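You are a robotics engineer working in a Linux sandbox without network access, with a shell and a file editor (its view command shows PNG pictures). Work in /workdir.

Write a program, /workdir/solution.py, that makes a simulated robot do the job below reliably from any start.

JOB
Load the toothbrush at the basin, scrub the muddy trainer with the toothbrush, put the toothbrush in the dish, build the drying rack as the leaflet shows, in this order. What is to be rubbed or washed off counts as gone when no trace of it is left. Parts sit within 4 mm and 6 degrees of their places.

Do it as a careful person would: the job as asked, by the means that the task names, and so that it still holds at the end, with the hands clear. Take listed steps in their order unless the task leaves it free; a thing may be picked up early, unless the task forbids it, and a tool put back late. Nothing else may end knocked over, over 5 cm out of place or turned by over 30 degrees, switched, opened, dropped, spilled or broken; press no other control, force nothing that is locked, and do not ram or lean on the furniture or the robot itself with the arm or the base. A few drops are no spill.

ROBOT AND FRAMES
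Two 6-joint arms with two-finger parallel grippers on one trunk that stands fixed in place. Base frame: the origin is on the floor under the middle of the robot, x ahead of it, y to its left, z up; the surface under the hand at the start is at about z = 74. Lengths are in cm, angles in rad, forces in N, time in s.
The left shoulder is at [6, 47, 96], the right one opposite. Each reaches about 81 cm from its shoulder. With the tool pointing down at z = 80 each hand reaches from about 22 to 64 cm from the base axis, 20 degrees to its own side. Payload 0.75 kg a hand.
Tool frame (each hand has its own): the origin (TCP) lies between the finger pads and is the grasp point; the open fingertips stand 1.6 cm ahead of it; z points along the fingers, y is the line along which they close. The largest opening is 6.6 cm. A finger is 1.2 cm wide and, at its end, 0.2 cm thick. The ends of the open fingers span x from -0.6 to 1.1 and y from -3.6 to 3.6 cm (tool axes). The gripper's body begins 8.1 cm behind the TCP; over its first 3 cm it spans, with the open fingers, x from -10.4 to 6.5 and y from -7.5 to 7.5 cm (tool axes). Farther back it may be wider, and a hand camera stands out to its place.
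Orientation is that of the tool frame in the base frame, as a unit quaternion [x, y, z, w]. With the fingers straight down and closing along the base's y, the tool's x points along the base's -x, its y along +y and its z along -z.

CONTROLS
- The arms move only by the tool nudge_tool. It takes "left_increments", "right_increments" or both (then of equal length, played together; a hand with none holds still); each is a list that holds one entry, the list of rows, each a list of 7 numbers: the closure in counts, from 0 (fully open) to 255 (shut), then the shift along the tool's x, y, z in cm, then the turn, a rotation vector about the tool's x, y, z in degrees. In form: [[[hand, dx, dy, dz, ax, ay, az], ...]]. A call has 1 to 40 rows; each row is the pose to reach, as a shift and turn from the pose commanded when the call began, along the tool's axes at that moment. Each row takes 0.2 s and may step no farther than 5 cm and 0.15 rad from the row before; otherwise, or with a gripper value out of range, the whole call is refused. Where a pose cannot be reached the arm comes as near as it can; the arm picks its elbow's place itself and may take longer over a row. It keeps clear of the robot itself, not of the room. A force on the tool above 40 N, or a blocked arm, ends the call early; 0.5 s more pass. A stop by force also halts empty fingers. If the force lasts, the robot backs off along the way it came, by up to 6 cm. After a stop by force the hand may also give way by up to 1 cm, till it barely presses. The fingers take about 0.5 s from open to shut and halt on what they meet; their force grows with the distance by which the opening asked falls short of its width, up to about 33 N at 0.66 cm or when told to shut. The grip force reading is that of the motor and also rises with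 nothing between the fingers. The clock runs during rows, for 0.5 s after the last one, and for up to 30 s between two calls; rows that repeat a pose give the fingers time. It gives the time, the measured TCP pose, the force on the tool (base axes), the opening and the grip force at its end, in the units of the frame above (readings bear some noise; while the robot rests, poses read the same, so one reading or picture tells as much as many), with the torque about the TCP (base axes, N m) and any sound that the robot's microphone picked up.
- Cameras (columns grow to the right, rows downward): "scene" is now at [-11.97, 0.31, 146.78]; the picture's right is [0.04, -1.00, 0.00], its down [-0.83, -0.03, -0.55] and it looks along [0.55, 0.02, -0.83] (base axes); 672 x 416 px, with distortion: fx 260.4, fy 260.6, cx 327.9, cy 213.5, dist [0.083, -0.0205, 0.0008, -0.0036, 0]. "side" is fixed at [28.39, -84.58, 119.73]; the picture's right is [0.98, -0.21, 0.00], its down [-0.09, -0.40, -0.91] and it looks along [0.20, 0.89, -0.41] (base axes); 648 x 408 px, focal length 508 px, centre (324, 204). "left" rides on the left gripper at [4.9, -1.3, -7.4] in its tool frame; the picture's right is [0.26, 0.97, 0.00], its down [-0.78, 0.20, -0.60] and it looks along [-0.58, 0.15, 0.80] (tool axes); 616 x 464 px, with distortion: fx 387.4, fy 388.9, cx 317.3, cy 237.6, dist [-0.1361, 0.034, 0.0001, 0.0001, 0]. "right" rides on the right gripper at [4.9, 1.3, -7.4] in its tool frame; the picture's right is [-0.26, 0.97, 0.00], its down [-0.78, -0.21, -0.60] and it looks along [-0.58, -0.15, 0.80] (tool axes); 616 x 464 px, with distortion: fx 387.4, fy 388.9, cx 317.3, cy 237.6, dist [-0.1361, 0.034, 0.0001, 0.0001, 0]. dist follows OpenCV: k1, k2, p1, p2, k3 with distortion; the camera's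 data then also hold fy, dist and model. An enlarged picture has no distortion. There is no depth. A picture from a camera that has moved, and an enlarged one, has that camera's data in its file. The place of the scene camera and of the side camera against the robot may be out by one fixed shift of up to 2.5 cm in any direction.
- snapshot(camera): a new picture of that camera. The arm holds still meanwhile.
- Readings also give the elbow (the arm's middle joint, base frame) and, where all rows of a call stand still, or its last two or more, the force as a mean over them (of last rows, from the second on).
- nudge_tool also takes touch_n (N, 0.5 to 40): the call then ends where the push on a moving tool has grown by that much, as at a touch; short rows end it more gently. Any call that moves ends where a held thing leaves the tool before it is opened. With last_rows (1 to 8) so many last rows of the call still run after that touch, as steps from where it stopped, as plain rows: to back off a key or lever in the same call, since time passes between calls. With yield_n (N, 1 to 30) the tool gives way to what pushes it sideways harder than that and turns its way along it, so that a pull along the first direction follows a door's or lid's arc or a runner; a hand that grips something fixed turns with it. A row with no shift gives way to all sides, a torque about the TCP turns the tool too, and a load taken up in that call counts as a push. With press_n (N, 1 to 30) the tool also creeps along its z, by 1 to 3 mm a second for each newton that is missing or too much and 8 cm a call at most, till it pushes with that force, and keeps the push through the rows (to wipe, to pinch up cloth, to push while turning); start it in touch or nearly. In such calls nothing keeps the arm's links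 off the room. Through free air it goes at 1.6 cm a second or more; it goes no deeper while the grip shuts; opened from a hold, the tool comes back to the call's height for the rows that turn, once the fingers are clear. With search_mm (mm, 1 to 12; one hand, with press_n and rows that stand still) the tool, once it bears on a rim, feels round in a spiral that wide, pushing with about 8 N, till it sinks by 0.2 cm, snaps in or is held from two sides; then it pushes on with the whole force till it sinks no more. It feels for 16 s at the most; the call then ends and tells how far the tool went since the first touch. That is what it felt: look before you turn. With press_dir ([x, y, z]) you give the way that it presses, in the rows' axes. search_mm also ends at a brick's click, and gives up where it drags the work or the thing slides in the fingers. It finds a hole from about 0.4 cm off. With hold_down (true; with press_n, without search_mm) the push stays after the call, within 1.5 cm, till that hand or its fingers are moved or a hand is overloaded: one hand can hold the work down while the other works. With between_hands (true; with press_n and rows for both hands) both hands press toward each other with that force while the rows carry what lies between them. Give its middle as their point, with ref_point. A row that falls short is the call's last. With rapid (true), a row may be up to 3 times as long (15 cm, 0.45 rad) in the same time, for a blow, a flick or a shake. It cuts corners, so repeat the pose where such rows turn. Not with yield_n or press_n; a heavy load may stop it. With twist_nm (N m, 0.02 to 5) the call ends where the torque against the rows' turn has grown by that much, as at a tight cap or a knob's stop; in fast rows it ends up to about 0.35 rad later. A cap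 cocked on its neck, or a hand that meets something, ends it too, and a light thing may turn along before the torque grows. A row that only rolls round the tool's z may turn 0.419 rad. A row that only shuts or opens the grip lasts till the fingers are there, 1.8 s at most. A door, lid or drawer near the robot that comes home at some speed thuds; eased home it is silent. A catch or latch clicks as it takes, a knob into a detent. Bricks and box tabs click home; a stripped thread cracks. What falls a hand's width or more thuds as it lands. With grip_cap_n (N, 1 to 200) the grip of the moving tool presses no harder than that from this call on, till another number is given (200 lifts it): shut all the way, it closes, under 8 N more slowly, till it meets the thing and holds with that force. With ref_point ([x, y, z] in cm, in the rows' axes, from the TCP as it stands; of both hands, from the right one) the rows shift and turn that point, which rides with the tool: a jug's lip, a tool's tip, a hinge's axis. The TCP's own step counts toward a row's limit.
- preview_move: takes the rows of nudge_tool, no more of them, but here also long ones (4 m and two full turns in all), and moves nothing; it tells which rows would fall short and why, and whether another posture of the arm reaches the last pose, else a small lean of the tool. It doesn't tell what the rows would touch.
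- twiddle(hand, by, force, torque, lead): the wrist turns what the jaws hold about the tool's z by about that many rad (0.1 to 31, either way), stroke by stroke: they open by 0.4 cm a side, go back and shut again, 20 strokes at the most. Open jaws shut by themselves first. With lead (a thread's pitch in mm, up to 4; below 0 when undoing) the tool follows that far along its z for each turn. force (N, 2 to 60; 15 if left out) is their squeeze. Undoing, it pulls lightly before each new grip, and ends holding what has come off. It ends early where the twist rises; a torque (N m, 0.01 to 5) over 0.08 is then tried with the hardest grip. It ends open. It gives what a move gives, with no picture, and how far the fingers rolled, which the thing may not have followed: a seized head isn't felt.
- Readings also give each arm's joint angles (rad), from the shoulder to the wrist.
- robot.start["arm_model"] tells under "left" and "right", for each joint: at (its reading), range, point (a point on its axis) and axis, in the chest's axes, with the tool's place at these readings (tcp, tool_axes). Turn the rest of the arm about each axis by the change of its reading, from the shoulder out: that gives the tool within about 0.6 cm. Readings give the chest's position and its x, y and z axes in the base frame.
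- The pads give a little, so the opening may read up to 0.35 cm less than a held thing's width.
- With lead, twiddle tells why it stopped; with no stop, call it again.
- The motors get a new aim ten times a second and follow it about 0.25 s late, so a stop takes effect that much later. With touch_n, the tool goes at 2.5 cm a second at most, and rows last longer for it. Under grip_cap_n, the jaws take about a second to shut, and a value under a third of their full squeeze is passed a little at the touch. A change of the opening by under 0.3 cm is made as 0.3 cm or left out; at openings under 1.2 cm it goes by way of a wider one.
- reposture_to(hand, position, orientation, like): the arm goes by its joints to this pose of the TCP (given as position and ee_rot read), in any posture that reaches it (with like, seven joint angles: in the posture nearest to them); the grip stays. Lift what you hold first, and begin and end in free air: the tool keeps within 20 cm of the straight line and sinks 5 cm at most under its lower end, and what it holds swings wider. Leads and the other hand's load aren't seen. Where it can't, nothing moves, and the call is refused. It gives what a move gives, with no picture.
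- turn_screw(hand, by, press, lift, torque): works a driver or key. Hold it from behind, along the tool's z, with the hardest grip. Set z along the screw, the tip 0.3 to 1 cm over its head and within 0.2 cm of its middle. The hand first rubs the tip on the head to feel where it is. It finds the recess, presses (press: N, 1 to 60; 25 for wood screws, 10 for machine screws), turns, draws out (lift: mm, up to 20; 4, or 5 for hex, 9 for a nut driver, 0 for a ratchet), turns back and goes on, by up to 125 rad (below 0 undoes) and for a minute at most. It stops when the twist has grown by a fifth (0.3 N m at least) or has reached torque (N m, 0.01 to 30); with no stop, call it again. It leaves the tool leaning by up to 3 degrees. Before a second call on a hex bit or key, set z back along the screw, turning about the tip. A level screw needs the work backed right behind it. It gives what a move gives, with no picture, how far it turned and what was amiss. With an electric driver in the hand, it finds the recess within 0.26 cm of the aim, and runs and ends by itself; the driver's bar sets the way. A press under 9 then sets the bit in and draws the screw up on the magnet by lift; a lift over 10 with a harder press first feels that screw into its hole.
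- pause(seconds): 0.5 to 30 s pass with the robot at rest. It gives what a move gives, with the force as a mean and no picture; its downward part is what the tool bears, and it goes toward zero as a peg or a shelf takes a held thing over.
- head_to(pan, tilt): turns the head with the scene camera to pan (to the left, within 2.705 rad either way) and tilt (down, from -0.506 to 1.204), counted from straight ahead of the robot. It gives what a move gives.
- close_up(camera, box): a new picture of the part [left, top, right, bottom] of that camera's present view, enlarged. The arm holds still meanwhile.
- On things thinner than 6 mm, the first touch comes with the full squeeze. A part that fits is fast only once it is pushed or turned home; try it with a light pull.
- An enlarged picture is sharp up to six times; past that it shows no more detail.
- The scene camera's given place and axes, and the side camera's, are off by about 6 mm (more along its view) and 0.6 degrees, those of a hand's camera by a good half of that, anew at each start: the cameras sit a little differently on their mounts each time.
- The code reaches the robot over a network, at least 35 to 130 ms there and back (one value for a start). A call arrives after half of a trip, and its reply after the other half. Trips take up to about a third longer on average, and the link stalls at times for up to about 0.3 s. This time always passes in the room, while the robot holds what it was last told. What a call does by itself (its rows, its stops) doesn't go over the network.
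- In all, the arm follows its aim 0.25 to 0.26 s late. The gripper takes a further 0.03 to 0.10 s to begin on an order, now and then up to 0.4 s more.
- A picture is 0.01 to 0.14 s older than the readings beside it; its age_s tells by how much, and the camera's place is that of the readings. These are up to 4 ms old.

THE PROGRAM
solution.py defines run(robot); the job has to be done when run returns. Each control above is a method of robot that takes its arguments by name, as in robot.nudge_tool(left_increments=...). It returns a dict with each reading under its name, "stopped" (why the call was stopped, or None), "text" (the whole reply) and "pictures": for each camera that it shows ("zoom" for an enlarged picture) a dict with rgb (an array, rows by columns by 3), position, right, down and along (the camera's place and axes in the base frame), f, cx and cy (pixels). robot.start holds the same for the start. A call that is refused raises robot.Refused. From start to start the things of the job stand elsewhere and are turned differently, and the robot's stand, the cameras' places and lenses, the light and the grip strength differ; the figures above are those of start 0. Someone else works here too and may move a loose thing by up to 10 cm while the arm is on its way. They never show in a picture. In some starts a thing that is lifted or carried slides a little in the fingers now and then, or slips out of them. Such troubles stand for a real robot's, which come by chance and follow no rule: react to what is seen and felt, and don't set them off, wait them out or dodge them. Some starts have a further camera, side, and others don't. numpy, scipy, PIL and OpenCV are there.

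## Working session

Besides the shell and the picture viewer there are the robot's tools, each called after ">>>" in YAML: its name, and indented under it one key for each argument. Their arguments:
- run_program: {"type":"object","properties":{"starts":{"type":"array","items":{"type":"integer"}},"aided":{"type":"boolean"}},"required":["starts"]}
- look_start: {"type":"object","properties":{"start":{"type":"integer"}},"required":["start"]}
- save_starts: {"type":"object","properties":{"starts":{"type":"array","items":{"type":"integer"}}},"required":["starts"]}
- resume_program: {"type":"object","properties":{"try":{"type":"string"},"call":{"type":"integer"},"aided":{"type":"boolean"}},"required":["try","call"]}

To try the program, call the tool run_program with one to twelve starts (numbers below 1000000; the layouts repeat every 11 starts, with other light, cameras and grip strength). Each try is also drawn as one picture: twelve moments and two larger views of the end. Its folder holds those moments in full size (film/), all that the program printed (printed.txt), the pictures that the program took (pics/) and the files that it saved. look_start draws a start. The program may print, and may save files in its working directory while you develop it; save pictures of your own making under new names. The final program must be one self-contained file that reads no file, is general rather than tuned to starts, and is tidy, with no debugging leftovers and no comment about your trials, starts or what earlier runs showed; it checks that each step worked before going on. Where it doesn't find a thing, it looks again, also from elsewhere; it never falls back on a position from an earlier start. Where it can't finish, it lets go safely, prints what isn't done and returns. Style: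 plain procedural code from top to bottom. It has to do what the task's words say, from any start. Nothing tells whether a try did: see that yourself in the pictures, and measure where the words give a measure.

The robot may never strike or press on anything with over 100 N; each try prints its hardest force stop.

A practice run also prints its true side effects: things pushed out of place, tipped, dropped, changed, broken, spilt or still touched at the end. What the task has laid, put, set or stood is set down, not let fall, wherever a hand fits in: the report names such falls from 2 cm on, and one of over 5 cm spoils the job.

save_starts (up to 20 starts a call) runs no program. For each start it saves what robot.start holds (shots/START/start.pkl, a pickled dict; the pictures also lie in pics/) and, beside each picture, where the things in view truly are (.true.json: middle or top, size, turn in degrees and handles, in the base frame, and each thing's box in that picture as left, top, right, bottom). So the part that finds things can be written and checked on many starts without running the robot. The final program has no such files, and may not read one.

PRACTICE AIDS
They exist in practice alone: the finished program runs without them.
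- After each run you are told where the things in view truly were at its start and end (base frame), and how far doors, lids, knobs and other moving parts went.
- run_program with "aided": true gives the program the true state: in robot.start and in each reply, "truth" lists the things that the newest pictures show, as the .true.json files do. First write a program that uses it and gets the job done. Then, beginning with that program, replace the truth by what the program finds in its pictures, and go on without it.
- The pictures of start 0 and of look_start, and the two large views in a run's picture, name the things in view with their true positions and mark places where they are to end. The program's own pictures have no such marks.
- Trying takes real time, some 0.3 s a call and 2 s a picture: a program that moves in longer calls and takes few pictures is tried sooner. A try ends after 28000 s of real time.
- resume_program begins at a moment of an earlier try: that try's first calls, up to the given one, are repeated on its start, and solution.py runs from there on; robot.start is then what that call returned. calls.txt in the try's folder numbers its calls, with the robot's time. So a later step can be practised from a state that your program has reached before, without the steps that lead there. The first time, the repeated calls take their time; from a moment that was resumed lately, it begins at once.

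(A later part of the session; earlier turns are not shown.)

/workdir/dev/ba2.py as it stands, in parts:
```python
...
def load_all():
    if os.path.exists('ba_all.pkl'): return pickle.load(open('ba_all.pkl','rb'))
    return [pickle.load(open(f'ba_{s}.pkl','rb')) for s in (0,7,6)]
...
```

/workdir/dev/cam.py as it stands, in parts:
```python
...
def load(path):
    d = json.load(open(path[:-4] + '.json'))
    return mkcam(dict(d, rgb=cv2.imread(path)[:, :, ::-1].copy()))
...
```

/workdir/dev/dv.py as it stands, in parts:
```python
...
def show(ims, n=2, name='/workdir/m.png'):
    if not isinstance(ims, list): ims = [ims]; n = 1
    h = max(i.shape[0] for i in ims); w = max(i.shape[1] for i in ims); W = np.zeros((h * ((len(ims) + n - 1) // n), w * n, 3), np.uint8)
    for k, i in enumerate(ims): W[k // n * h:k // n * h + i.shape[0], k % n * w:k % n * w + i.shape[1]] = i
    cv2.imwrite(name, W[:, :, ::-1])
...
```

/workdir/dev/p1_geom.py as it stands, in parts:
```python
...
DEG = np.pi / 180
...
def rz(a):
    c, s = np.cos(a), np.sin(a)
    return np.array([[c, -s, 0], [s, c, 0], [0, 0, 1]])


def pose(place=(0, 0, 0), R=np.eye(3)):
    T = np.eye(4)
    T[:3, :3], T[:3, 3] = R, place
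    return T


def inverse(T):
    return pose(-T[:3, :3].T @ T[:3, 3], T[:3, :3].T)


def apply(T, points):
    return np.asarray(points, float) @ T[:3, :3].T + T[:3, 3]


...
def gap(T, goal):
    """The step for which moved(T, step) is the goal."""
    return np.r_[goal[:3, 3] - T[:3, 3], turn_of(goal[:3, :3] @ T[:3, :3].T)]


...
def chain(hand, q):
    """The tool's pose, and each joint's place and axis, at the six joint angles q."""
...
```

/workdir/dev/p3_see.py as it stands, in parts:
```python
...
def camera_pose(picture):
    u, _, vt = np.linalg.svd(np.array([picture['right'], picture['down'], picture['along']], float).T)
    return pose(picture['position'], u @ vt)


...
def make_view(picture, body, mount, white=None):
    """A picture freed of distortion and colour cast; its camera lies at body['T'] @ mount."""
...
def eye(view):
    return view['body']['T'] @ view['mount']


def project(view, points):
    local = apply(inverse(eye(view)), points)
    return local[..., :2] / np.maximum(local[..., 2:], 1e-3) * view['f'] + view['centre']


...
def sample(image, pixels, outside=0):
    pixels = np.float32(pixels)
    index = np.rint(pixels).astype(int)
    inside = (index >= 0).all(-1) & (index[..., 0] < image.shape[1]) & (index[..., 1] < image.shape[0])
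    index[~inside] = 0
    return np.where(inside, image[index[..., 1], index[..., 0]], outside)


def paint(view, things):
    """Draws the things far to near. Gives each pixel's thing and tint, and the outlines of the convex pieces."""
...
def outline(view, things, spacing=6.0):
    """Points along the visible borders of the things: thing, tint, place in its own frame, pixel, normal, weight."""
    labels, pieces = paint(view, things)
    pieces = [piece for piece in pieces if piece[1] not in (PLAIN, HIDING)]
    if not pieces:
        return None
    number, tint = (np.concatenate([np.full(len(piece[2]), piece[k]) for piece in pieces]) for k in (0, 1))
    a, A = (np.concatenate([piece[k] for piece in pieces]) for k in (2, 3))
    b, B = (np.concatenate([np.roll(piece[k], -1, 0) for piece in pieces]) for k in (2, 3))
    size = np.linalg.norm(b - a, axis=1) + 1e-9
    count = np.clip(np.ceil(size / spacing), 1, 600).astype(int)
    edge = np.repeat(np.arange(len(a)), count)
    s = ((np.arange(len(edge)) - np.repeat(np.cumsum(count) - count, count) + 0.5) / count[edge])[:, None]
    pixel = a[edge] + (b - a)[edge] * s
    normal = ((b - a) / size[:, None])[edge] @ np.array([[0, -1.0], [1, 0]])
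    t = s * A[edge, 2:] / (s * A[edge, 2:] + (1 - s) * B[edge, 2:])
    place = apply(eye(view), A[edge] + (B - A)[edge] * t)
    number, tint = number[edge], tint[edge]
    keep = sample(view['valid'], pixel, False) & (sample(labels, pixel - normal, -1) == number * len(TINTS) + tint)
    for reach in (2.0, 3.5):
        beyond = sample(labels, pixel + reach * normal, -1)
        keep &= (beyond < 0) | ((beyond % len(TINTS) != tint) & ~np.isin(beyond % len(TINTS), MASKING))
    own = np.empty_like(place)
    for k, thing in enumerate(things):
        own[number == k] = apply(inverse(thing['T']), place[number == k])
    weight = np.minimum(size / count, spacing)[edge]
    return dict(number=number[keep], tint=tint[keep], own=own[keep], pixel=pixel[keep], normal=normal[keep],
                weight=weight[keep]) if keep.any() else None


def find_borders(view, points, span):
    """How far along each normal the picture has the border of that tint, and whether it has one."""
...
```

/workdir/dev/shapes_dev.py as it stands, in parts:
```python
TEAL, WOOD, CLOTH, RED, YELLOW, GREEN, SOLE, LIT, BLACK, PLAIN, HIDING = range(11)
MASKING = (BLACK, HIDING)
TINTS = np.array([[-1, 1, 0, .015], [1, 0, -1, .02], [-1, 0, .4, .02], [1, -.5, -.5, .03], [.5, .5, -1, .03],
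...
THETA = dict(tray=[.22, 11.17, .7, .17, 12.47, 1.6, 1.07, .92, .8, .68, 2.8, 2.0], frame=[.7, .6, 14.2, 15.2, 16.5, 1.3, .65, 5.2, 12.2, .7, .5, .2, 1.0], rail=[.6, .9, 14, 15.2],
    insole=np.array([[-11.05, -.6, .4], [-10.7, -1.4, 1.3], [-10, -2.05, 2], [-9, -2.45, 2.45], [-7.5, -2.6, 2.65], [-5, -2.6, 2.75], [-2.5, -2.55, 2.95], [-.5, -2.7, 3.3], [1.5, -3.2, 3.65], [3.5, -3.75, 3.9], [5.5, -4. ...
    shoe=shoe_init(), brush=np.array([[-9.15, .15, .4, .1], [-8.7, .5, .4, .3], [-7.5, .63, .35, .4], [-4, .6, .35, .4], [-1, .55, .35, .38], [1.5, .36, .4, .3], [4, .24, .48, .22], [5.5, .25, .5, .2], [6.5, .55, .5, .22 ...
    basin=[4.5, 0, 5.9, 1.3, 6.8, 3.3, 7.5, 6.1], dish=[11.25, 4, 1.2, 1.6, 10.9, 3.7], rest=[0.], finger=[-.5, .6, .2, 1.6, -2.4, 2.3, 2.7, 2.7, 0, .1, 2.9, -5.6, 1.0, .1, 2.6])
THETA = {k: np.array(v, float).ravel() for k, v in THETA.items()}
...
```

View /workdir/m.png

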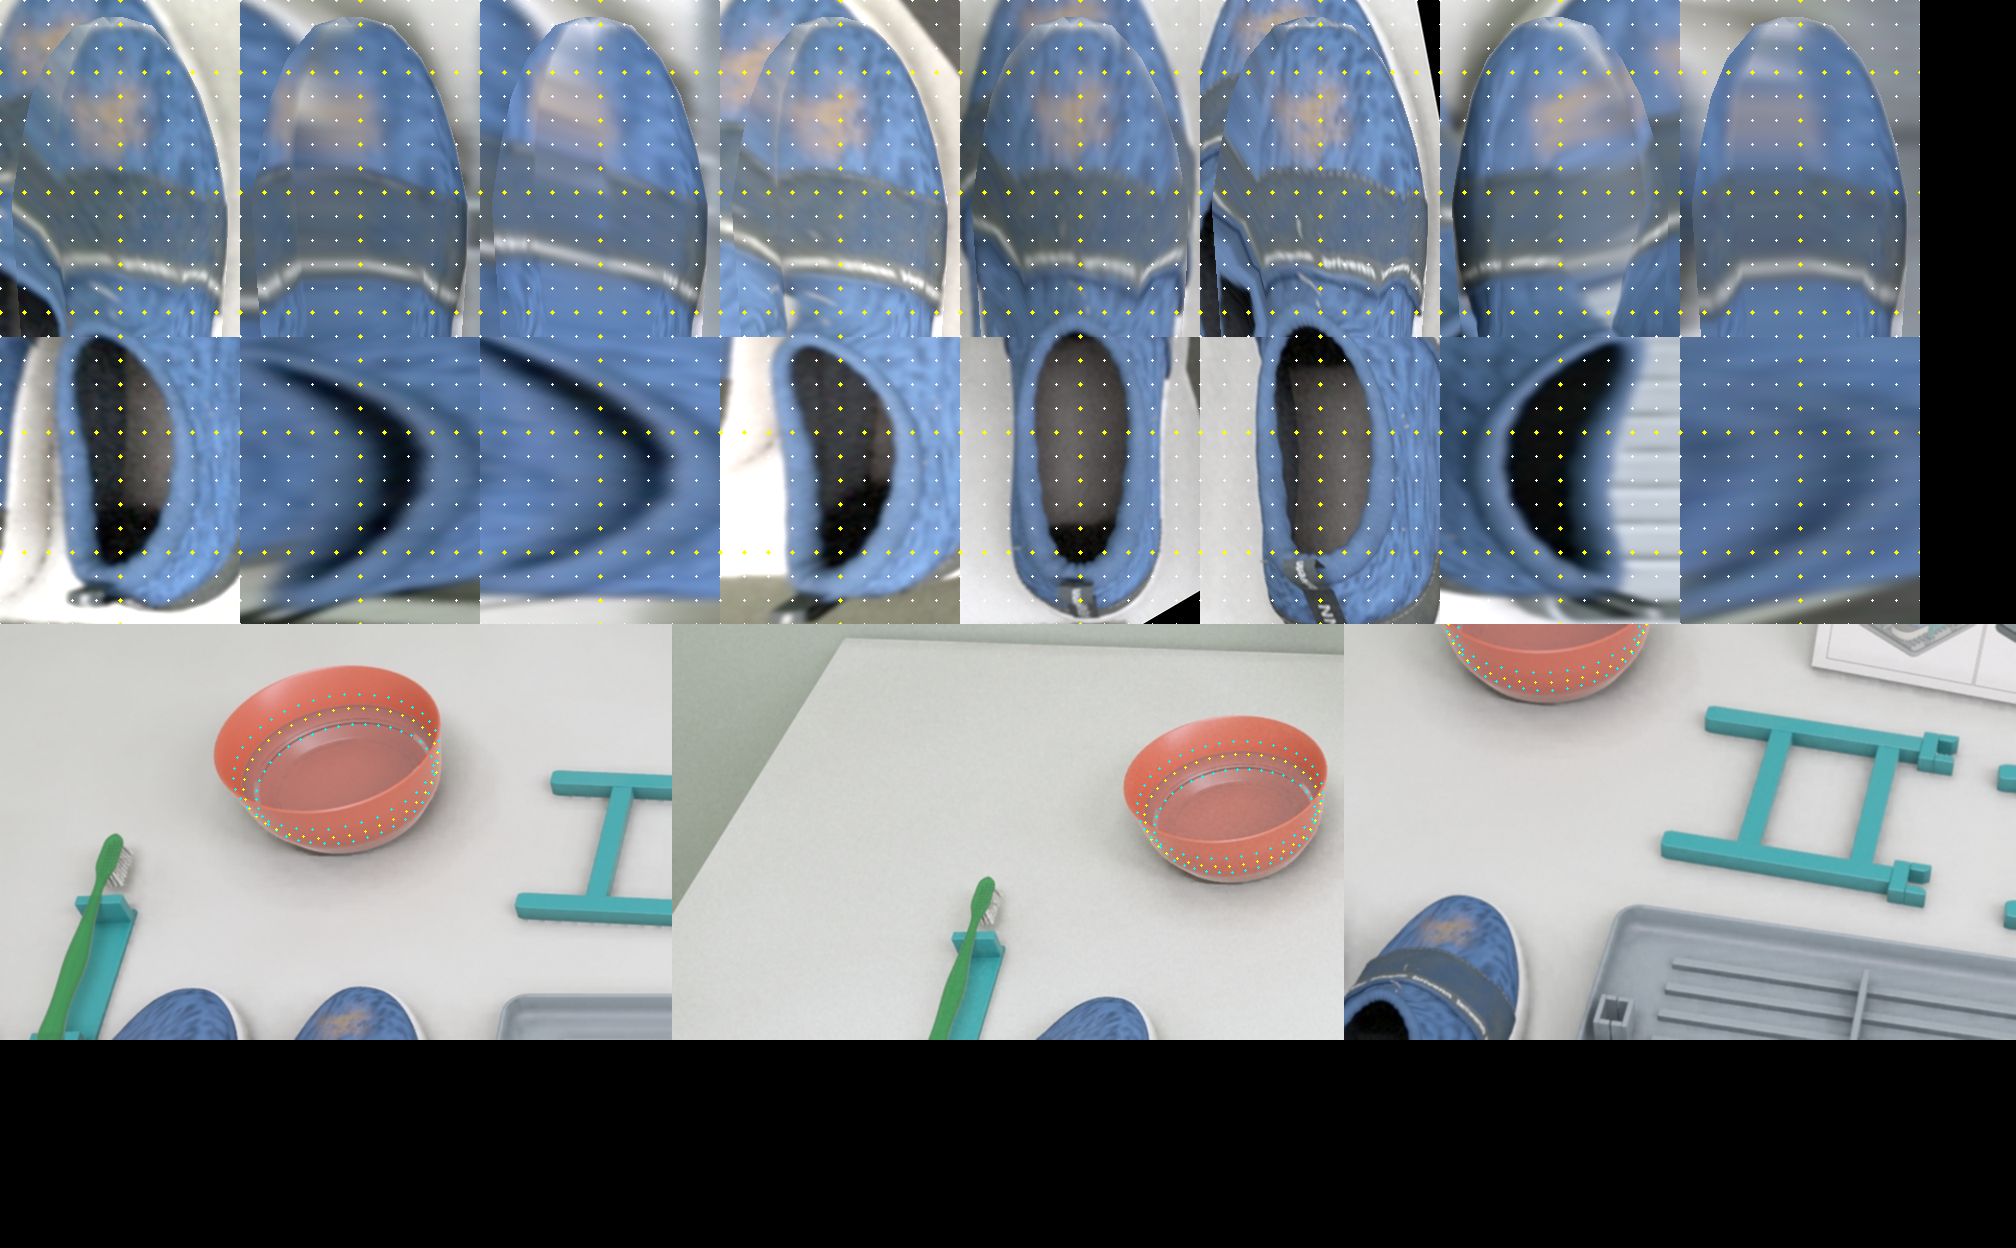

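```bash
cd /workdir/dev
python3 - <<'E'
from dv import *
t=THETA['shoe'].reshape(-1,15)
def fmt(rows,ind):
    return (',\n'+' '*ind).join('['+', '.join(('%.2f'%v).rstrip('0').rstrip('.').replace('-0','-0') if abs(v)>=.005 else '0' for v in r)+']' for r in rows)
open('/tmp/shoe.txt','w').write(fmt(t,4))
print(fmt(THETA['insole'].reshape(-1,3).T,4)); print(fmt(THETA['brush'].reshape(-1,4).T,4))
E
cat > p2_shapes.py <<'E'


# ---------------------------------------------------------------- the things' shapes

# A shape is a list of convex pieces (drawing layer, tint, corner points), in cm in the thing's own frame.
# A tint's row holds the colour mix that falls at its border and the least fall that counts.
TEAL, WOOD, CLOTH, RED, YELLOW, GREEN, SOLE, LIT, BLACK, GREY, PLAIN, HIDING = range(12)
MASKING = (BLACK, HIDING)
UNTRACED = (GREY, PLAIN, HIDING)
TINTS = np.array([[-1, 1, 0, .015], [1, 0, -1, .02], [-1, 0, .4, .02], [1, -.5, -.5, .03], [.5, .5, -1, .03],
                  [0, 1, -1, .015], [0, 0, -1, .025], [.33, .33, .33, .008], [-.33, -.33, -.33, .025],
                  [0, 0, 0, 1], [0, 0, 0, 1], [0, 0, 0, 1]])

# The left trainer's upper, heel to toe: x, then seven y and seven z of each cross-section.
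UPPER = np.array([
    SHOE])
# The left insole, heel to toe: x, inner edge, outer edge.
INSOLE = np.array([
    [-11.05, -10.7, -10, -9, -7.5, -5, -2.5, -0.5, 1.5, 3.5, 5.5, 7, 8.5, 10, 11.2, 12.8, 13.21],
    [-0.15, -1.27, -1.94, -2.35, -2.49, -2.45, -2.4, -2.53, -3.08, -3.66, -3.96, -3.94, -3.77, -3.45, -3.01, -1.83, -1],
    [0.12, 1.25, 1.99, 2.45, 2.61, 2.68, 2.84, 3.12, 3.49, 3.83, 3.92, 3.71, 3.38, 2.89, 2.32, 0.79, -0.24]]).T
# The toothbrush, tail to head, bristles down: x, half width, z of the middle, half height.
HANDLE = np.array([[-9.15, -8.7, -7.5, -4, -1, 1.5, 4, 5.5, 6.5, 7.8, 8.8, 9.15],
                   [0.2, 0.64, 0.63, 0.55, 0.63, 0.36, 0.23, 0.38, 0.67, 0.63, 0.53, 0.22],
                   [0.5, 0.36, 0.38, 0.35, 0.32, 0.44, 0.48, 0.49, 0.48, 0.49, 0.45, 0.55],
                   [0.1, 0.5, 0.41, 0.43, 0.45, 0.32, 0.29, 0.31, 0.33, 0.29, 0.4, 0.09]]).T


def box(xs, ys, zs):
    return np.array([[x, y, z] for x in xs for y in ys for z in zs], float)


def ring(radius, count=16):
    a = np.arange(count) * 2 * np.pi / count
    return radius * np.c_[np.cos(a), np.sin(a)]


def rounded(half_x, half_y, radius, z):
    return np.array([[sx * (half_x - radius + radius * np.cos(a)), sy * (half_y - radius + radius * np.sin(a)), z]
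                     for sx in (-1, 1) for sy in (-1, 1) for a in np.linspace(0, np.pi / 2, 4)])


def loft(sections, tint, layer=0):
    return [(layer, tint, np.r_[a, b]) for a, b in zip(sections, sections[1:])]


def tray_shape():
    shape = [(-4, GREY, np.r_[rounded(14.7, 14.7, 1.4, 0), rounded(15, 15, 1.6, 1.6)]),
             (-2, GREY, box((-12.5, 12.5), (-.2, .2), (.3, 1.6))), (-1, LIT, box((-12.46, 12.46), (-.19, .19), [1.92]))]
    shape += [(-3, LIT, box((x - .27, x + .27), (-11.15, 11.15), [.82])) for x in range(-12, 13, 2)]
    for place in box((-6, 6), (-13.2, 13.2), [0]):
        shape.append((-2, GREY, box((-1.1, 1.1), (-.95, .95), (.3, 2.8)) + place))
        for k in (-1, 1):
            shape += [(-1, LIT, box((-1.03, 1.03), (k * .63, k * .94), [2.76]) + place),
                      (-1, LIT, box((k * .73, k * 1.03), (-.94, .94), [2.76]) + place)]
    return shape


def frame_shape():
    shape, ys = [(0, TEAL, box((-5.5, 5.5), (-.42, .42), (z - .65, z + .65))) for z in (5.16, 12.16)], (-.52, .52)
    for x in (-6, 6):
        pieces = [np.r_[box((-.4, .4), ys, [0]), box((-.66, .66), ys, (.3, 7))], box((-.66, .66), ys, (6.9, 14.3)),
                  box((-1.26, 1.26), ys, (14.21, 15.13))]
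        pieces += [np.r_[box((k * .69, k * 1.26), ys, (15, 15.94)), box((k * .92, k * 1.26), ys, [16.39])]
                   for k in (-1, 1)]
        shape += [(0, TEAL, piece + (x, 0, 0)) for piece in pieces]
    return shape


def rail_shape():
    rod = loft([np.insert(ring(.58, 24), 1, y, 1) for y in np.linspace(-14, 14, 5)], WOOD)
    return rod + [(0, TEAL, box((-.82, .82), (k * 14.06, k * 15.1), (-.82, .82))) for k in (-1, 1)]


def insole_shape(side):
    return loft([box([x], (side * a, side * b), [.4]) for x, a, b in INSOLE], SOLE, 0.5)


def trainer_shape(side):
    upper = [np.c_[np.full(7, row[0]), side * row[1:8], row[8:]] for row in UPPER]
    sole = [np.r_[box([row[0] * 1.03], [side * (row[1] - .35)], (0, row[8])),
                  box([row[0] * 1.03], [side * (row[7] + .35)], (0, row[14]))] for row in UPPER]
    return loft(upper, CLOTH) + loft(sole, PLAIN, -0.5) + [(0, PLAIN, box((-12.4, -11), (-.6, .6), (9, 10.6)))]


def brush_shape():
    handle = loft([np.c_[np.full(12, x), ring(1, 12) * (w, h) + (0, z)] for x, w, z, h in HANDLE], GREEN, 0.2)
    return handle + [(0.1, PLAIN, box((6.3, 8.8), (-.5, .5), (-.75, .2)))]


def brush_rest_shape():
    return [(-2, TEAL, box((-6.5, 6.5), (-1.5, 1.5), (0, .3)))] + [
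        (-1, TEAL, box((x - .35, x + .35), (-1.3, 1.3), (.3, 2.1))) for x in (-5.9, 5.9)]


def insole_rest_shape():
    return [(-2, WOOD, box((-8.5, 8.5), (-.6, .6), (0, 1.2)))] + [
        (-1, WOOD, box((x - .6, x + .6), (-10, 10), (0, 1.6))) for x in (-8.35, 1.5, 8.35)]


def basin_shape():
    rings = [np.c_[ring(r, 48), np.full(48, z)] for r, z in ((4.75, 0), (5.95, 1.3), (6.88, 3.3), (7.47, 6.01))]
    return [(0, RED, np.concatenate(rings))]


def dish_shape():
    return [(-1, YELLOW, np.r_[rounded(11.25, 4.02, 1.33, 1.44), rounded(11.03, 3.72, 1.33, 0)])]


def finger_shape(width, tint):
    shape = []
    for k in (-1, 1):
        y = k * (width / 2 + np.array([0, .17, .69, 3.17, 2.79, .76, 2.86]))
        shape.append((1, tint, np.r_[box((-.22, .78), y[:2], [1.6]), box([-2.73], y[2:4], [-5.5]),
                                     box([2.23], y[[2, 4]], [-5.5])]))
        shape.append((2, HIDING, np.concatenate([np.insert(ring(.8) + (2.47, -5.61), 1, v, 1) for v in y[5:]])))
    return shape
E
python3 - <<'E'
s=open('/workdir/dev/p2_shapes.py').read().replace('SHOE',open('/tmp/shoe.txt').read()); open('/workdir/dev/p2_shapes.py','w').write(s)
s=open('/workdir/dev/p3_see.py').read().replace("not in (PLAIN, HIDING)","not in UNTRACED"); open('/workdir/dev/p3_see.py','w').write(s)
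s=open('/workdir/dev/shapes_dev.py').read().replace("MASKING = (BLACK, HIDING)","MASKING = (BLACK, HIDING); UNTRACED = (PLAIN, HIDING)"); open('/workdir/dev/shapes_dev.py','w').write(s)
E
cat > rests.py <<'E'
from ba2 import *
R=load_all(); out=[]
for (things,scene,sv,hv),s in zip(R,(0,7,6)):
    tr=pickle.load(open(f'../runs/007_start{s}/log.pkl','rb'))
    tr={t['name']:t for r in tr for t in r['truth']}
    t=tr['insole rest']; T=pose(np.r_[t['centre'][:2],74],rz((t['yaw']+90)*DEG))
    print([gap(T,x['T'])[:3]@T[:3,:3] for x in things if x['kind']=='insole'])
    t=tr['brush rest']; T2=pose(np.r_[t['centre'][:2],74],rz((t['yaw']+90)*DEG)); print([gap(T2,x['T'])[:3]@T2[:3,:3] for x in things if x['kind']=='brush'])
    v=max(hv+sv,key=lambda v:sample(v['valid'],project(v,apply(T,box((-9,0,9),(-10,0,10),[1]))),False).mean()+.01*(v in sv if 0 else 'fing' not in v))
    k=26;X,Y=np.meshgrid(np.arange(12,-12,-1/k),np.arange(12,-12,-1/k),indexing='ij'); uv=np.float32(project(v,apply(T,np.stack([X,Y,X*0+1.6],-1))))
    im=cv2.remap(np.clip(240*np.maximum(v['image'],0)**.7,0,255).astype(np.uint8),uv[...,0],uv[...,1],cv2.INTER_CUBIC)
    for x in range(-12,13):
        for y in range(-12,13): cv2.circle(im,(int((12-y)*k),int((12-x)*k)),2 if x%5==0 or y==0 else 1,(255,0,0),-1)
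    out.append(im)
show(out,3)
E
python3 rests.py
```

```text
[-11.05, -10.7, -10, -9, -7.5, -5, -2.5, -0.5, 1.5, 3.5, 5.5, 7, 8.5, 10, 11.2, 12.8, 13.21],
    [-0.15, -1.27, -1.94, -2.35, -2.49, -2.45, -2.4, -2.53, -3.08, -3.66, -3.96, -3.94, -3.77, -3.45, -3.01, -1.83, -1.02],
    [0.12, 1.25, 1.99, 2.45, 2.61, 2.68, 2.84, 3.12, 3.49, 3.83, 3.92, 3.71, 3.38, 2.89, 2.32, 0.79, -0.24]
[-9.15, -8.7, -7.5, -4, -1, 1.5, 4, 5.5, 6.5, 7.8, 8.8, 9.15],
    [0.2, 0.64, 0.63, 0.55, 0.63, 0.36, 0.23, 0.38, 0.67, 0.63, 0.53, 0.22],
    [0.5, 0.36, 0.38, 0.35, 0.32, 0.44, 0.48, 0.49, 0.48, 0.49, 0.45, 0.55],
    [0.1, 0.5, 0.41, 0.43, 0.45, 0.32, 0.29, 0.31, 0.33, 0.29, 0.4, 0.09]
[array([-1.68,  5.72,  1.6 ]), array([-1.69, -5.68,  1.6 ])]
[array([1.92, 0.06, 2.03])]
[array([-1.72,  5.75,  1.6 ]), array([-1.71, -5.64,  1.6 ])]
[array([1.91, 0.05, 2.04])]
[array([-1.77,  5.77,  1.6 ]), array([-1.75, -5.64,  1.6 ])]
[array([ 1.95, -0.07,  2.03])]
```

View /workdir/m.png

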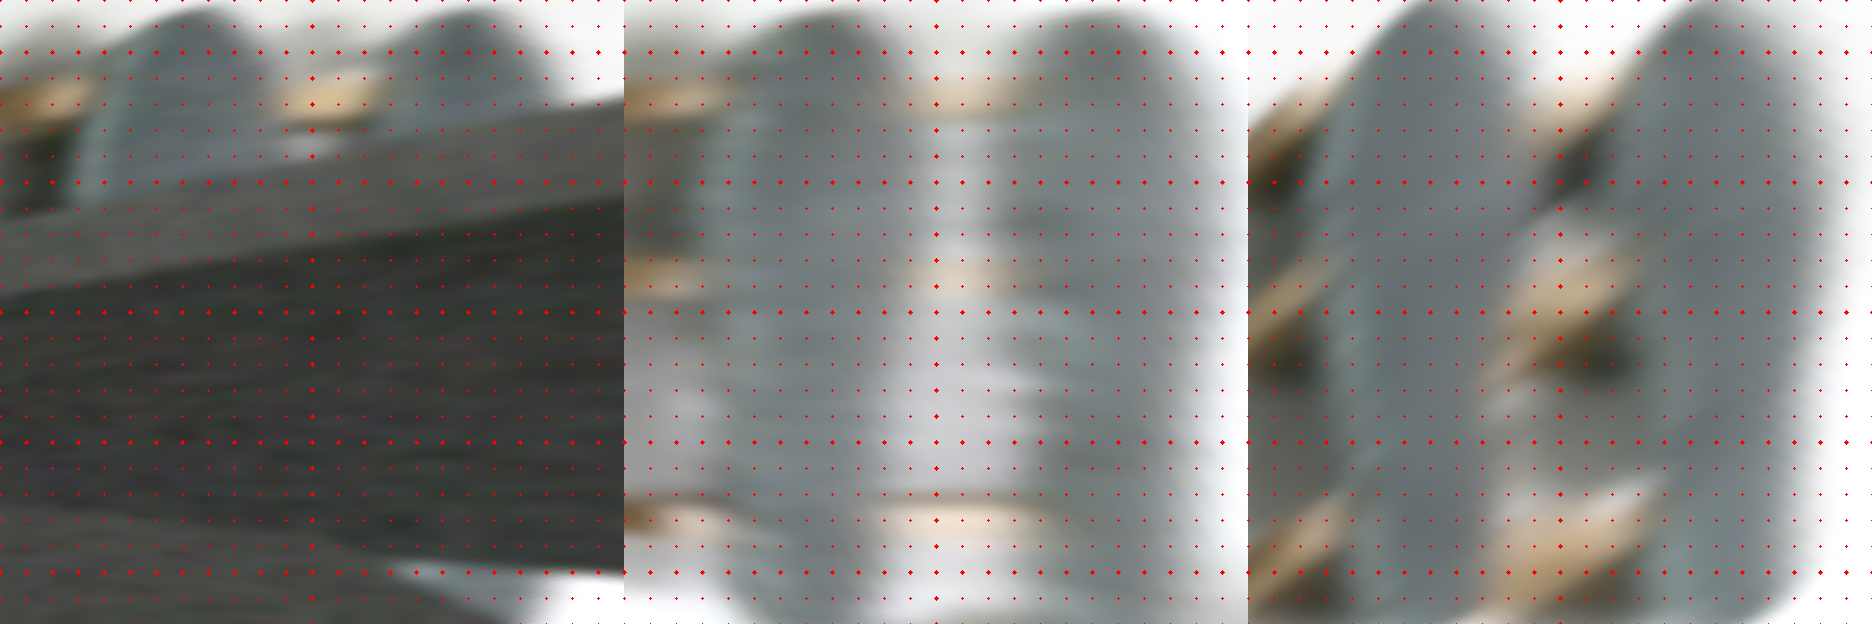

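```bash
cd /workdir/dev; cat >> p2_shapes.py <<'E'


def hand_shape():
    """The gripper behind its fingers: slide, motor, bracket and camera."""
    return [(2, HIDING, piece) for piece in (
        box((-3.8, 3.8), (-7.5, 7.5), (-10.8, -8.1)), box((-3, 3), (-5.5, 5.5), (-8.1, -5.5)),
        box((-3.8, 3.8), (-3.5, 3.5), (-23, -10.8)), box((-10.4, 0), (-2.5, 2.5), (-13.5, -8.1)),
        box((3, 6.7), (-2.8, 2.8), (-10.5, -6.8)))]
E
cat > dv2.py <<'E'
import pickle,json,glob,sys,time
for f in ('p1_geom.py','p2_shapes.py','p3_see.py','p4_arm.py','p5_find.py','p6_plan.py','p7_job.py','d_aid.py'):
    try: src=open('/workdir/dev/'+f).read()
    except FileNotFoundError: continue
    exec(compile(src,f,'exec'))
np.set_printoptions(precision=2, suppress=True, linewidth=200)
def tone(view,gain=1.): return np.clip(215*gain*np.maximum(view['image'],0)**.75,0,255).astype(np.uint8)
def overlay(view, things, span=4, gain=1.0, scale=1):
    im = cv2.resize(tone(view,gain), None, fx=scale, fy=scale)
    p = outline(view, things, 4.0)
    if p is not None:
        off, f = find_borders(view, p, span)
        for q, o, ff in zip(p['pixel'], off, f):
            cv2.circle(im, tuple(np.int32(np.rint(((q + .5) * scale - .5) * 8))), 6, (0, 255, 0) if ff and abs(o) < 1.8 else (255, 0, 0), -1, cv2.LINE_AA, 3)
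    return im
def wire(view,things,gain=1.,scale=1):
    im = cv2.resize(tone(view,gain), None, fx=scale, fy=scale)
    for n,t,p,_ in paint(view,things)[1]: cv2.polylines(im,[np.int32(((p+.5)*scale-.5)*8)],True,(255,255,0),1,cv2.LINE_AA,3)
    return im
def show(ims, n=2, name='/workdir/m.png'):
    if not isinstance(ims, list): ims = [ims]; n = 1
    h = max(i.shape[0] for i in ims); w = max(i.shape[1] for i in ims); W = np.zeros((h * ((len(ims) + n - 1) // n), w * n, 3), np.uint8)
    for k, i in enumerate(ims): W[k // n * h:k // n * h + i.shape[0], k % n * w:k % n * w + i.shape[1]] = i
    cv2.imwrite(name, W[:, :, ::-1])
def read_pose(r, h): return pose(r[h + '_position'], Rotation.from_quat(r[h + '_ee_rot']).as_matrix())
E
python3 - <<'E'
from dv2 import *
out=[]
for s,c,h in ((2,'side','right'),(3,'side','left'),(7,'scene','right'),(5,'scene','right')):
    st=pickle.load(open(f'../shots/{s}/start.pkl','rb')); p=st['pictures'][c]
    v=make_view(p,dict(T=camera_pose(p)),np.eye(4)); T=read_pose(st,h)
    im=wire(v,[dict(T=T,shape=hand_shape()+finger_shape(6.6,BLACK))],2.0,4); u=np.int32(project(v,apply(T,[0,0,-10]))*4)
    im=np.pad(im,((400,400),(400,400),(0,0))); out.append(im[u[1]+130:u[1]+670,u[0]+170:u[0]+630])
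show(out,4)
E
```

```text
(no output)
```

View /workdir/m.png

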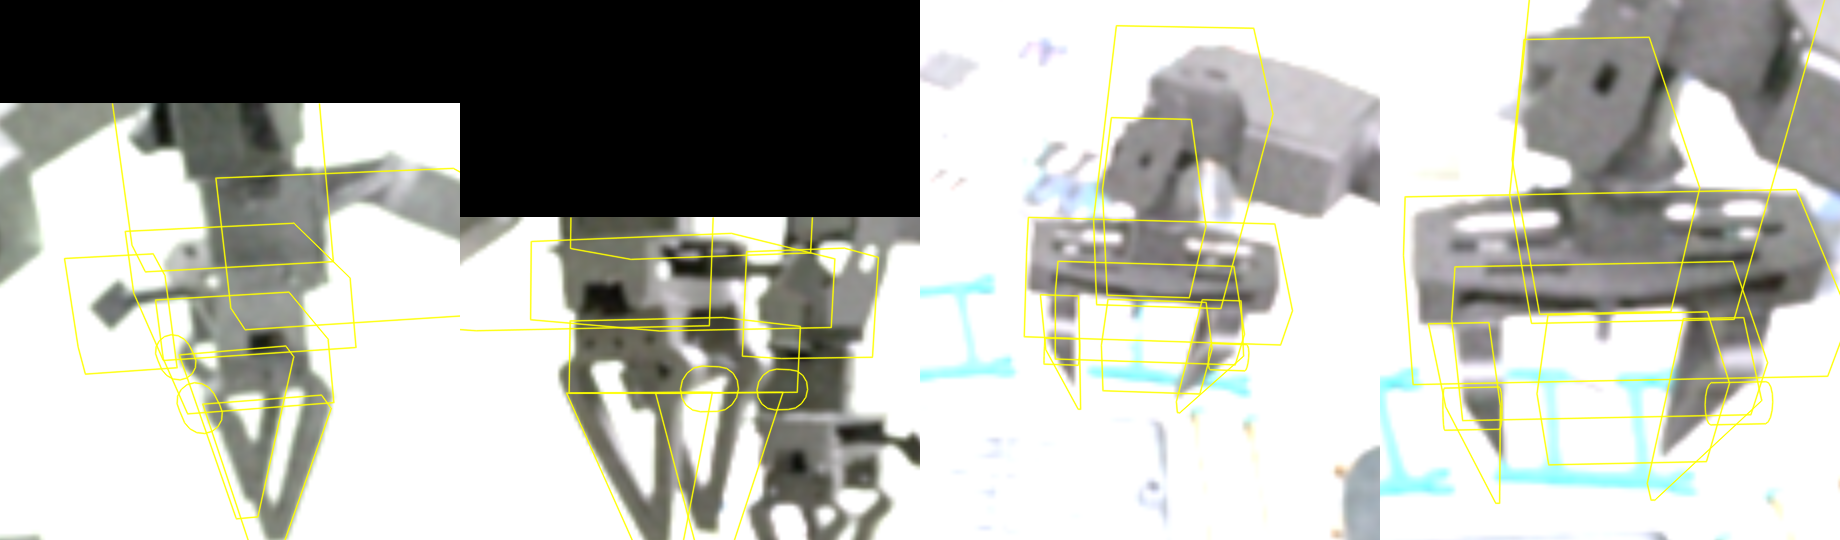

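```bash
cd /workdir/dev; python3 - <<'E'
from dv2 import *
L=pickle.load(open('../runs/007_start7/log.pkl','rb'))
k=[i for i,r in enumerate(L) if r['tag']=='snap' and r['hand']=='left']
print({a:b for a,b in L[k[6]]['pictures']['left'].items() if a!='rgb'}); print(L[k[6]-1]['text'][:1500])
for i in k[:5]: print(L[i-1]['left_joint angles'],L[i-1]['left_position'],L[i-1]['left_ee_rot'],L[i-1]['left_gripper_width'], L[i-1]['right_joint angles'],L[i-1]['right_position'])
M=np.array([inverse(read_pose(L[i-1],'left'))@camera_pose(L[i]['pictures']['left']) for i in k]); print(M.mean(0).round(4).tolist(), M.std(0).round(4))
M=np.array([inverse(chain('left',np.delete(L[i-1]['left_joint angles'],2))[0])@camera_pose(L[i]['pictures']['left']) for i in k]); print(M.mean(0).round(4).tolist(), M.std(0).round(4).tolist())
r=[r for r in L if r['tag']=='nudge'][-1]; print(r['text'])
E
```

```text
{'position': array([ 33.49,  28.32, 100.92]), 'right': array([ 0.22,  0.93, -0.3 ]), 'down': array([ 0.83, -0.01,  0.56]), 'along': array([ 0.51, -0.37, -0.78]), 'f': 387.4, 'cx': 317.3, 'cy': 237.6, 'fy': 388.9, 'dist': array([-0.14,  0.03,  0.  ,  0.  ,  0.  ]), 'model': 'radial', 'age_s': 0.047}
time: 15.1
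left_position: [37.7, 25.02, 93.75]
left_ee_rot: [0.24, 0.959, -0.151, -0.007]
left_force: [11.1, -5.7, 0.6]
left_ft_torque: [0.17, 0.22, -0.06]
left_gripper_width: 6.55
left_grip_force: 0.1
left_joint angles: [0.452, 0.127, 0.0, 1.861, 0.333, 1.126, -0.18]
left_elbow: [14.81, 42.7, 125.0]
right_position: [25.25, -60.08, 107.49]
right_ee_rot: [0.0, 1.0, 0.005, -0.009]
right_force: [5.9, -2.0, 1.8]
right_ft_torque: [-0.04, -0.09, -0.01]
right_gripper_width: 6.6
right_grip_force: 0.1
right_joint angles: [-0.595, -0.403, 0.0, 1.923, -0.002, 1.644, -0.597]
right_elbow: [0.81, -43.5, 125.9]
chest position: [0.0, -0.0, 95.99]
chest axes: [[1.0, 0.0, 0.0], [0.0, 1.0, 0.0], [0.0, 0.0, 1.0]]
head pan, tilt: [0.059, 0.942]
[-0.126, -0.342, 0.0, 2.213, 0.084, 0.757, -0.176] [39.93, 50.14, 100.01] [0.001, 0.967, 0.003, 0.256] 6.6 [-0.595, -0.4, 0.0, 1.92, -0.002, 1.642, -0.597] [25.33, -60.12, 107.55]
[-0.126, -0.34, 0.0, 2.217, 0.093, 0.752, -0.176] [39.95, 50.04, 99.98] [-0.001, 0.966, -0.001, 0.258] 4.5 [-0.595, -0.401, 0.0, 1.92, -0.002, 1.642, -0.597] [25.31, -60.11, 107.54]
[-0.126, -0.339, 0.0, 2.217, 0.093, 0.752, -0.178] [39.95, 50.05, 99.84] [-0.001, 0.967, -0.001, 0.256] 2.5 [-0.595, -0.401, 0.0, 1.92, -0.002, 1.642, -0.597] [25.3, -60.1, 107.53]
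[-0.126, -0.339, 0.0, 2.217, 0.093, 0.752, -0.176] [39.94, 50.05, 99.82] [-0.001, 0.967, -0.001, 0.256] 0.0 [-0.595, -0.401, 0.0, 1.922, -0.002, 1.642, -0.597] [25.3, -60.1, 107.52]
[-0.126, -0.337, 0.0, 2.217, 0.093, 0.752, -0.176] [39.93, 50.05, 99.79] [-0.001, 0.967, -0.001, 0.256] 6.55 [-0.595, -0.401, 0.0, 1.922, -0.002, 1.642, -0.597] [25.29, -60.09, 107.51]
[[0.2562, -0.7758, -0.5766, 4.8388], [0.9666, 0.2059, 0.1524, -1.2787], [0.0005, -0.5964, 0.8027, -7.421], [0.0, 0.0, 0.0, 1.0]] [[0.   0.   0.   0.03]
 [0.   0.   0.   0.03]
 [0.   0.   0.   0.02]
 [0.   0.   0.   0.  ]]
[[0.2572, -0.7752, -0.5769, 4.837], [0.9664, 0.2066, 0.1531, -1.2793], [0.0005, -0.5969, 0.8023, -7.4335], [0.0, 0.0, 0.0, 1.0]] [[0.0012, 0.0007, 0.001, 0.0355], [0.0003, 0.0013, 0.0009, 0.029], [0.001, 0.001, 0.0007, 0.0281], [0.0, 0.0, 0.0, 0.0]]
time: 191.6
left_position: [24.98, 60.03, 107.65]
left_ee_rot: [-0.002, 1.0, -0.004, -0.006]
left_force: [1.2, 0.4, -0.7]
left_ft_torque: [0.0, 0.0, 0.02]
left_gripper_width: 6.55
left_grip_force: 0.0
left_joint angles: [-0.6, -0.414, 0.0, 1.925, 0.0, 1.646, -0.599]
left_elbow: [0.6, 43.28, 125.9]
right_position: [30.97, -22.91, 93.69]
right_ee_rot: [-0.144, 0.973, 0.143, 0.107]
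right_force: [8.4, 8.5, -1.0]
right_ft_torque: [0.14, -0.19, -0.04]
right_gripper_width: 6.55
right_grip_force: 0.0
right_joint angles: [0.691, -0.141, 0.0, 2.203, 0.194, 0.756, 0.278]
right_elbow: [7.3, -45.91, 126.51]
right joints allow a turn about the tool's z of: [2.793, -3.316]
chest position: [0.0, -0.0, 95.99]
chest axes: [[1.0, 0.0, 0.0], [0.0, 1.0, 0.0], [0.0, 0.0, 1.0]]
head pan, tilt: [0.059, 0.942]
```

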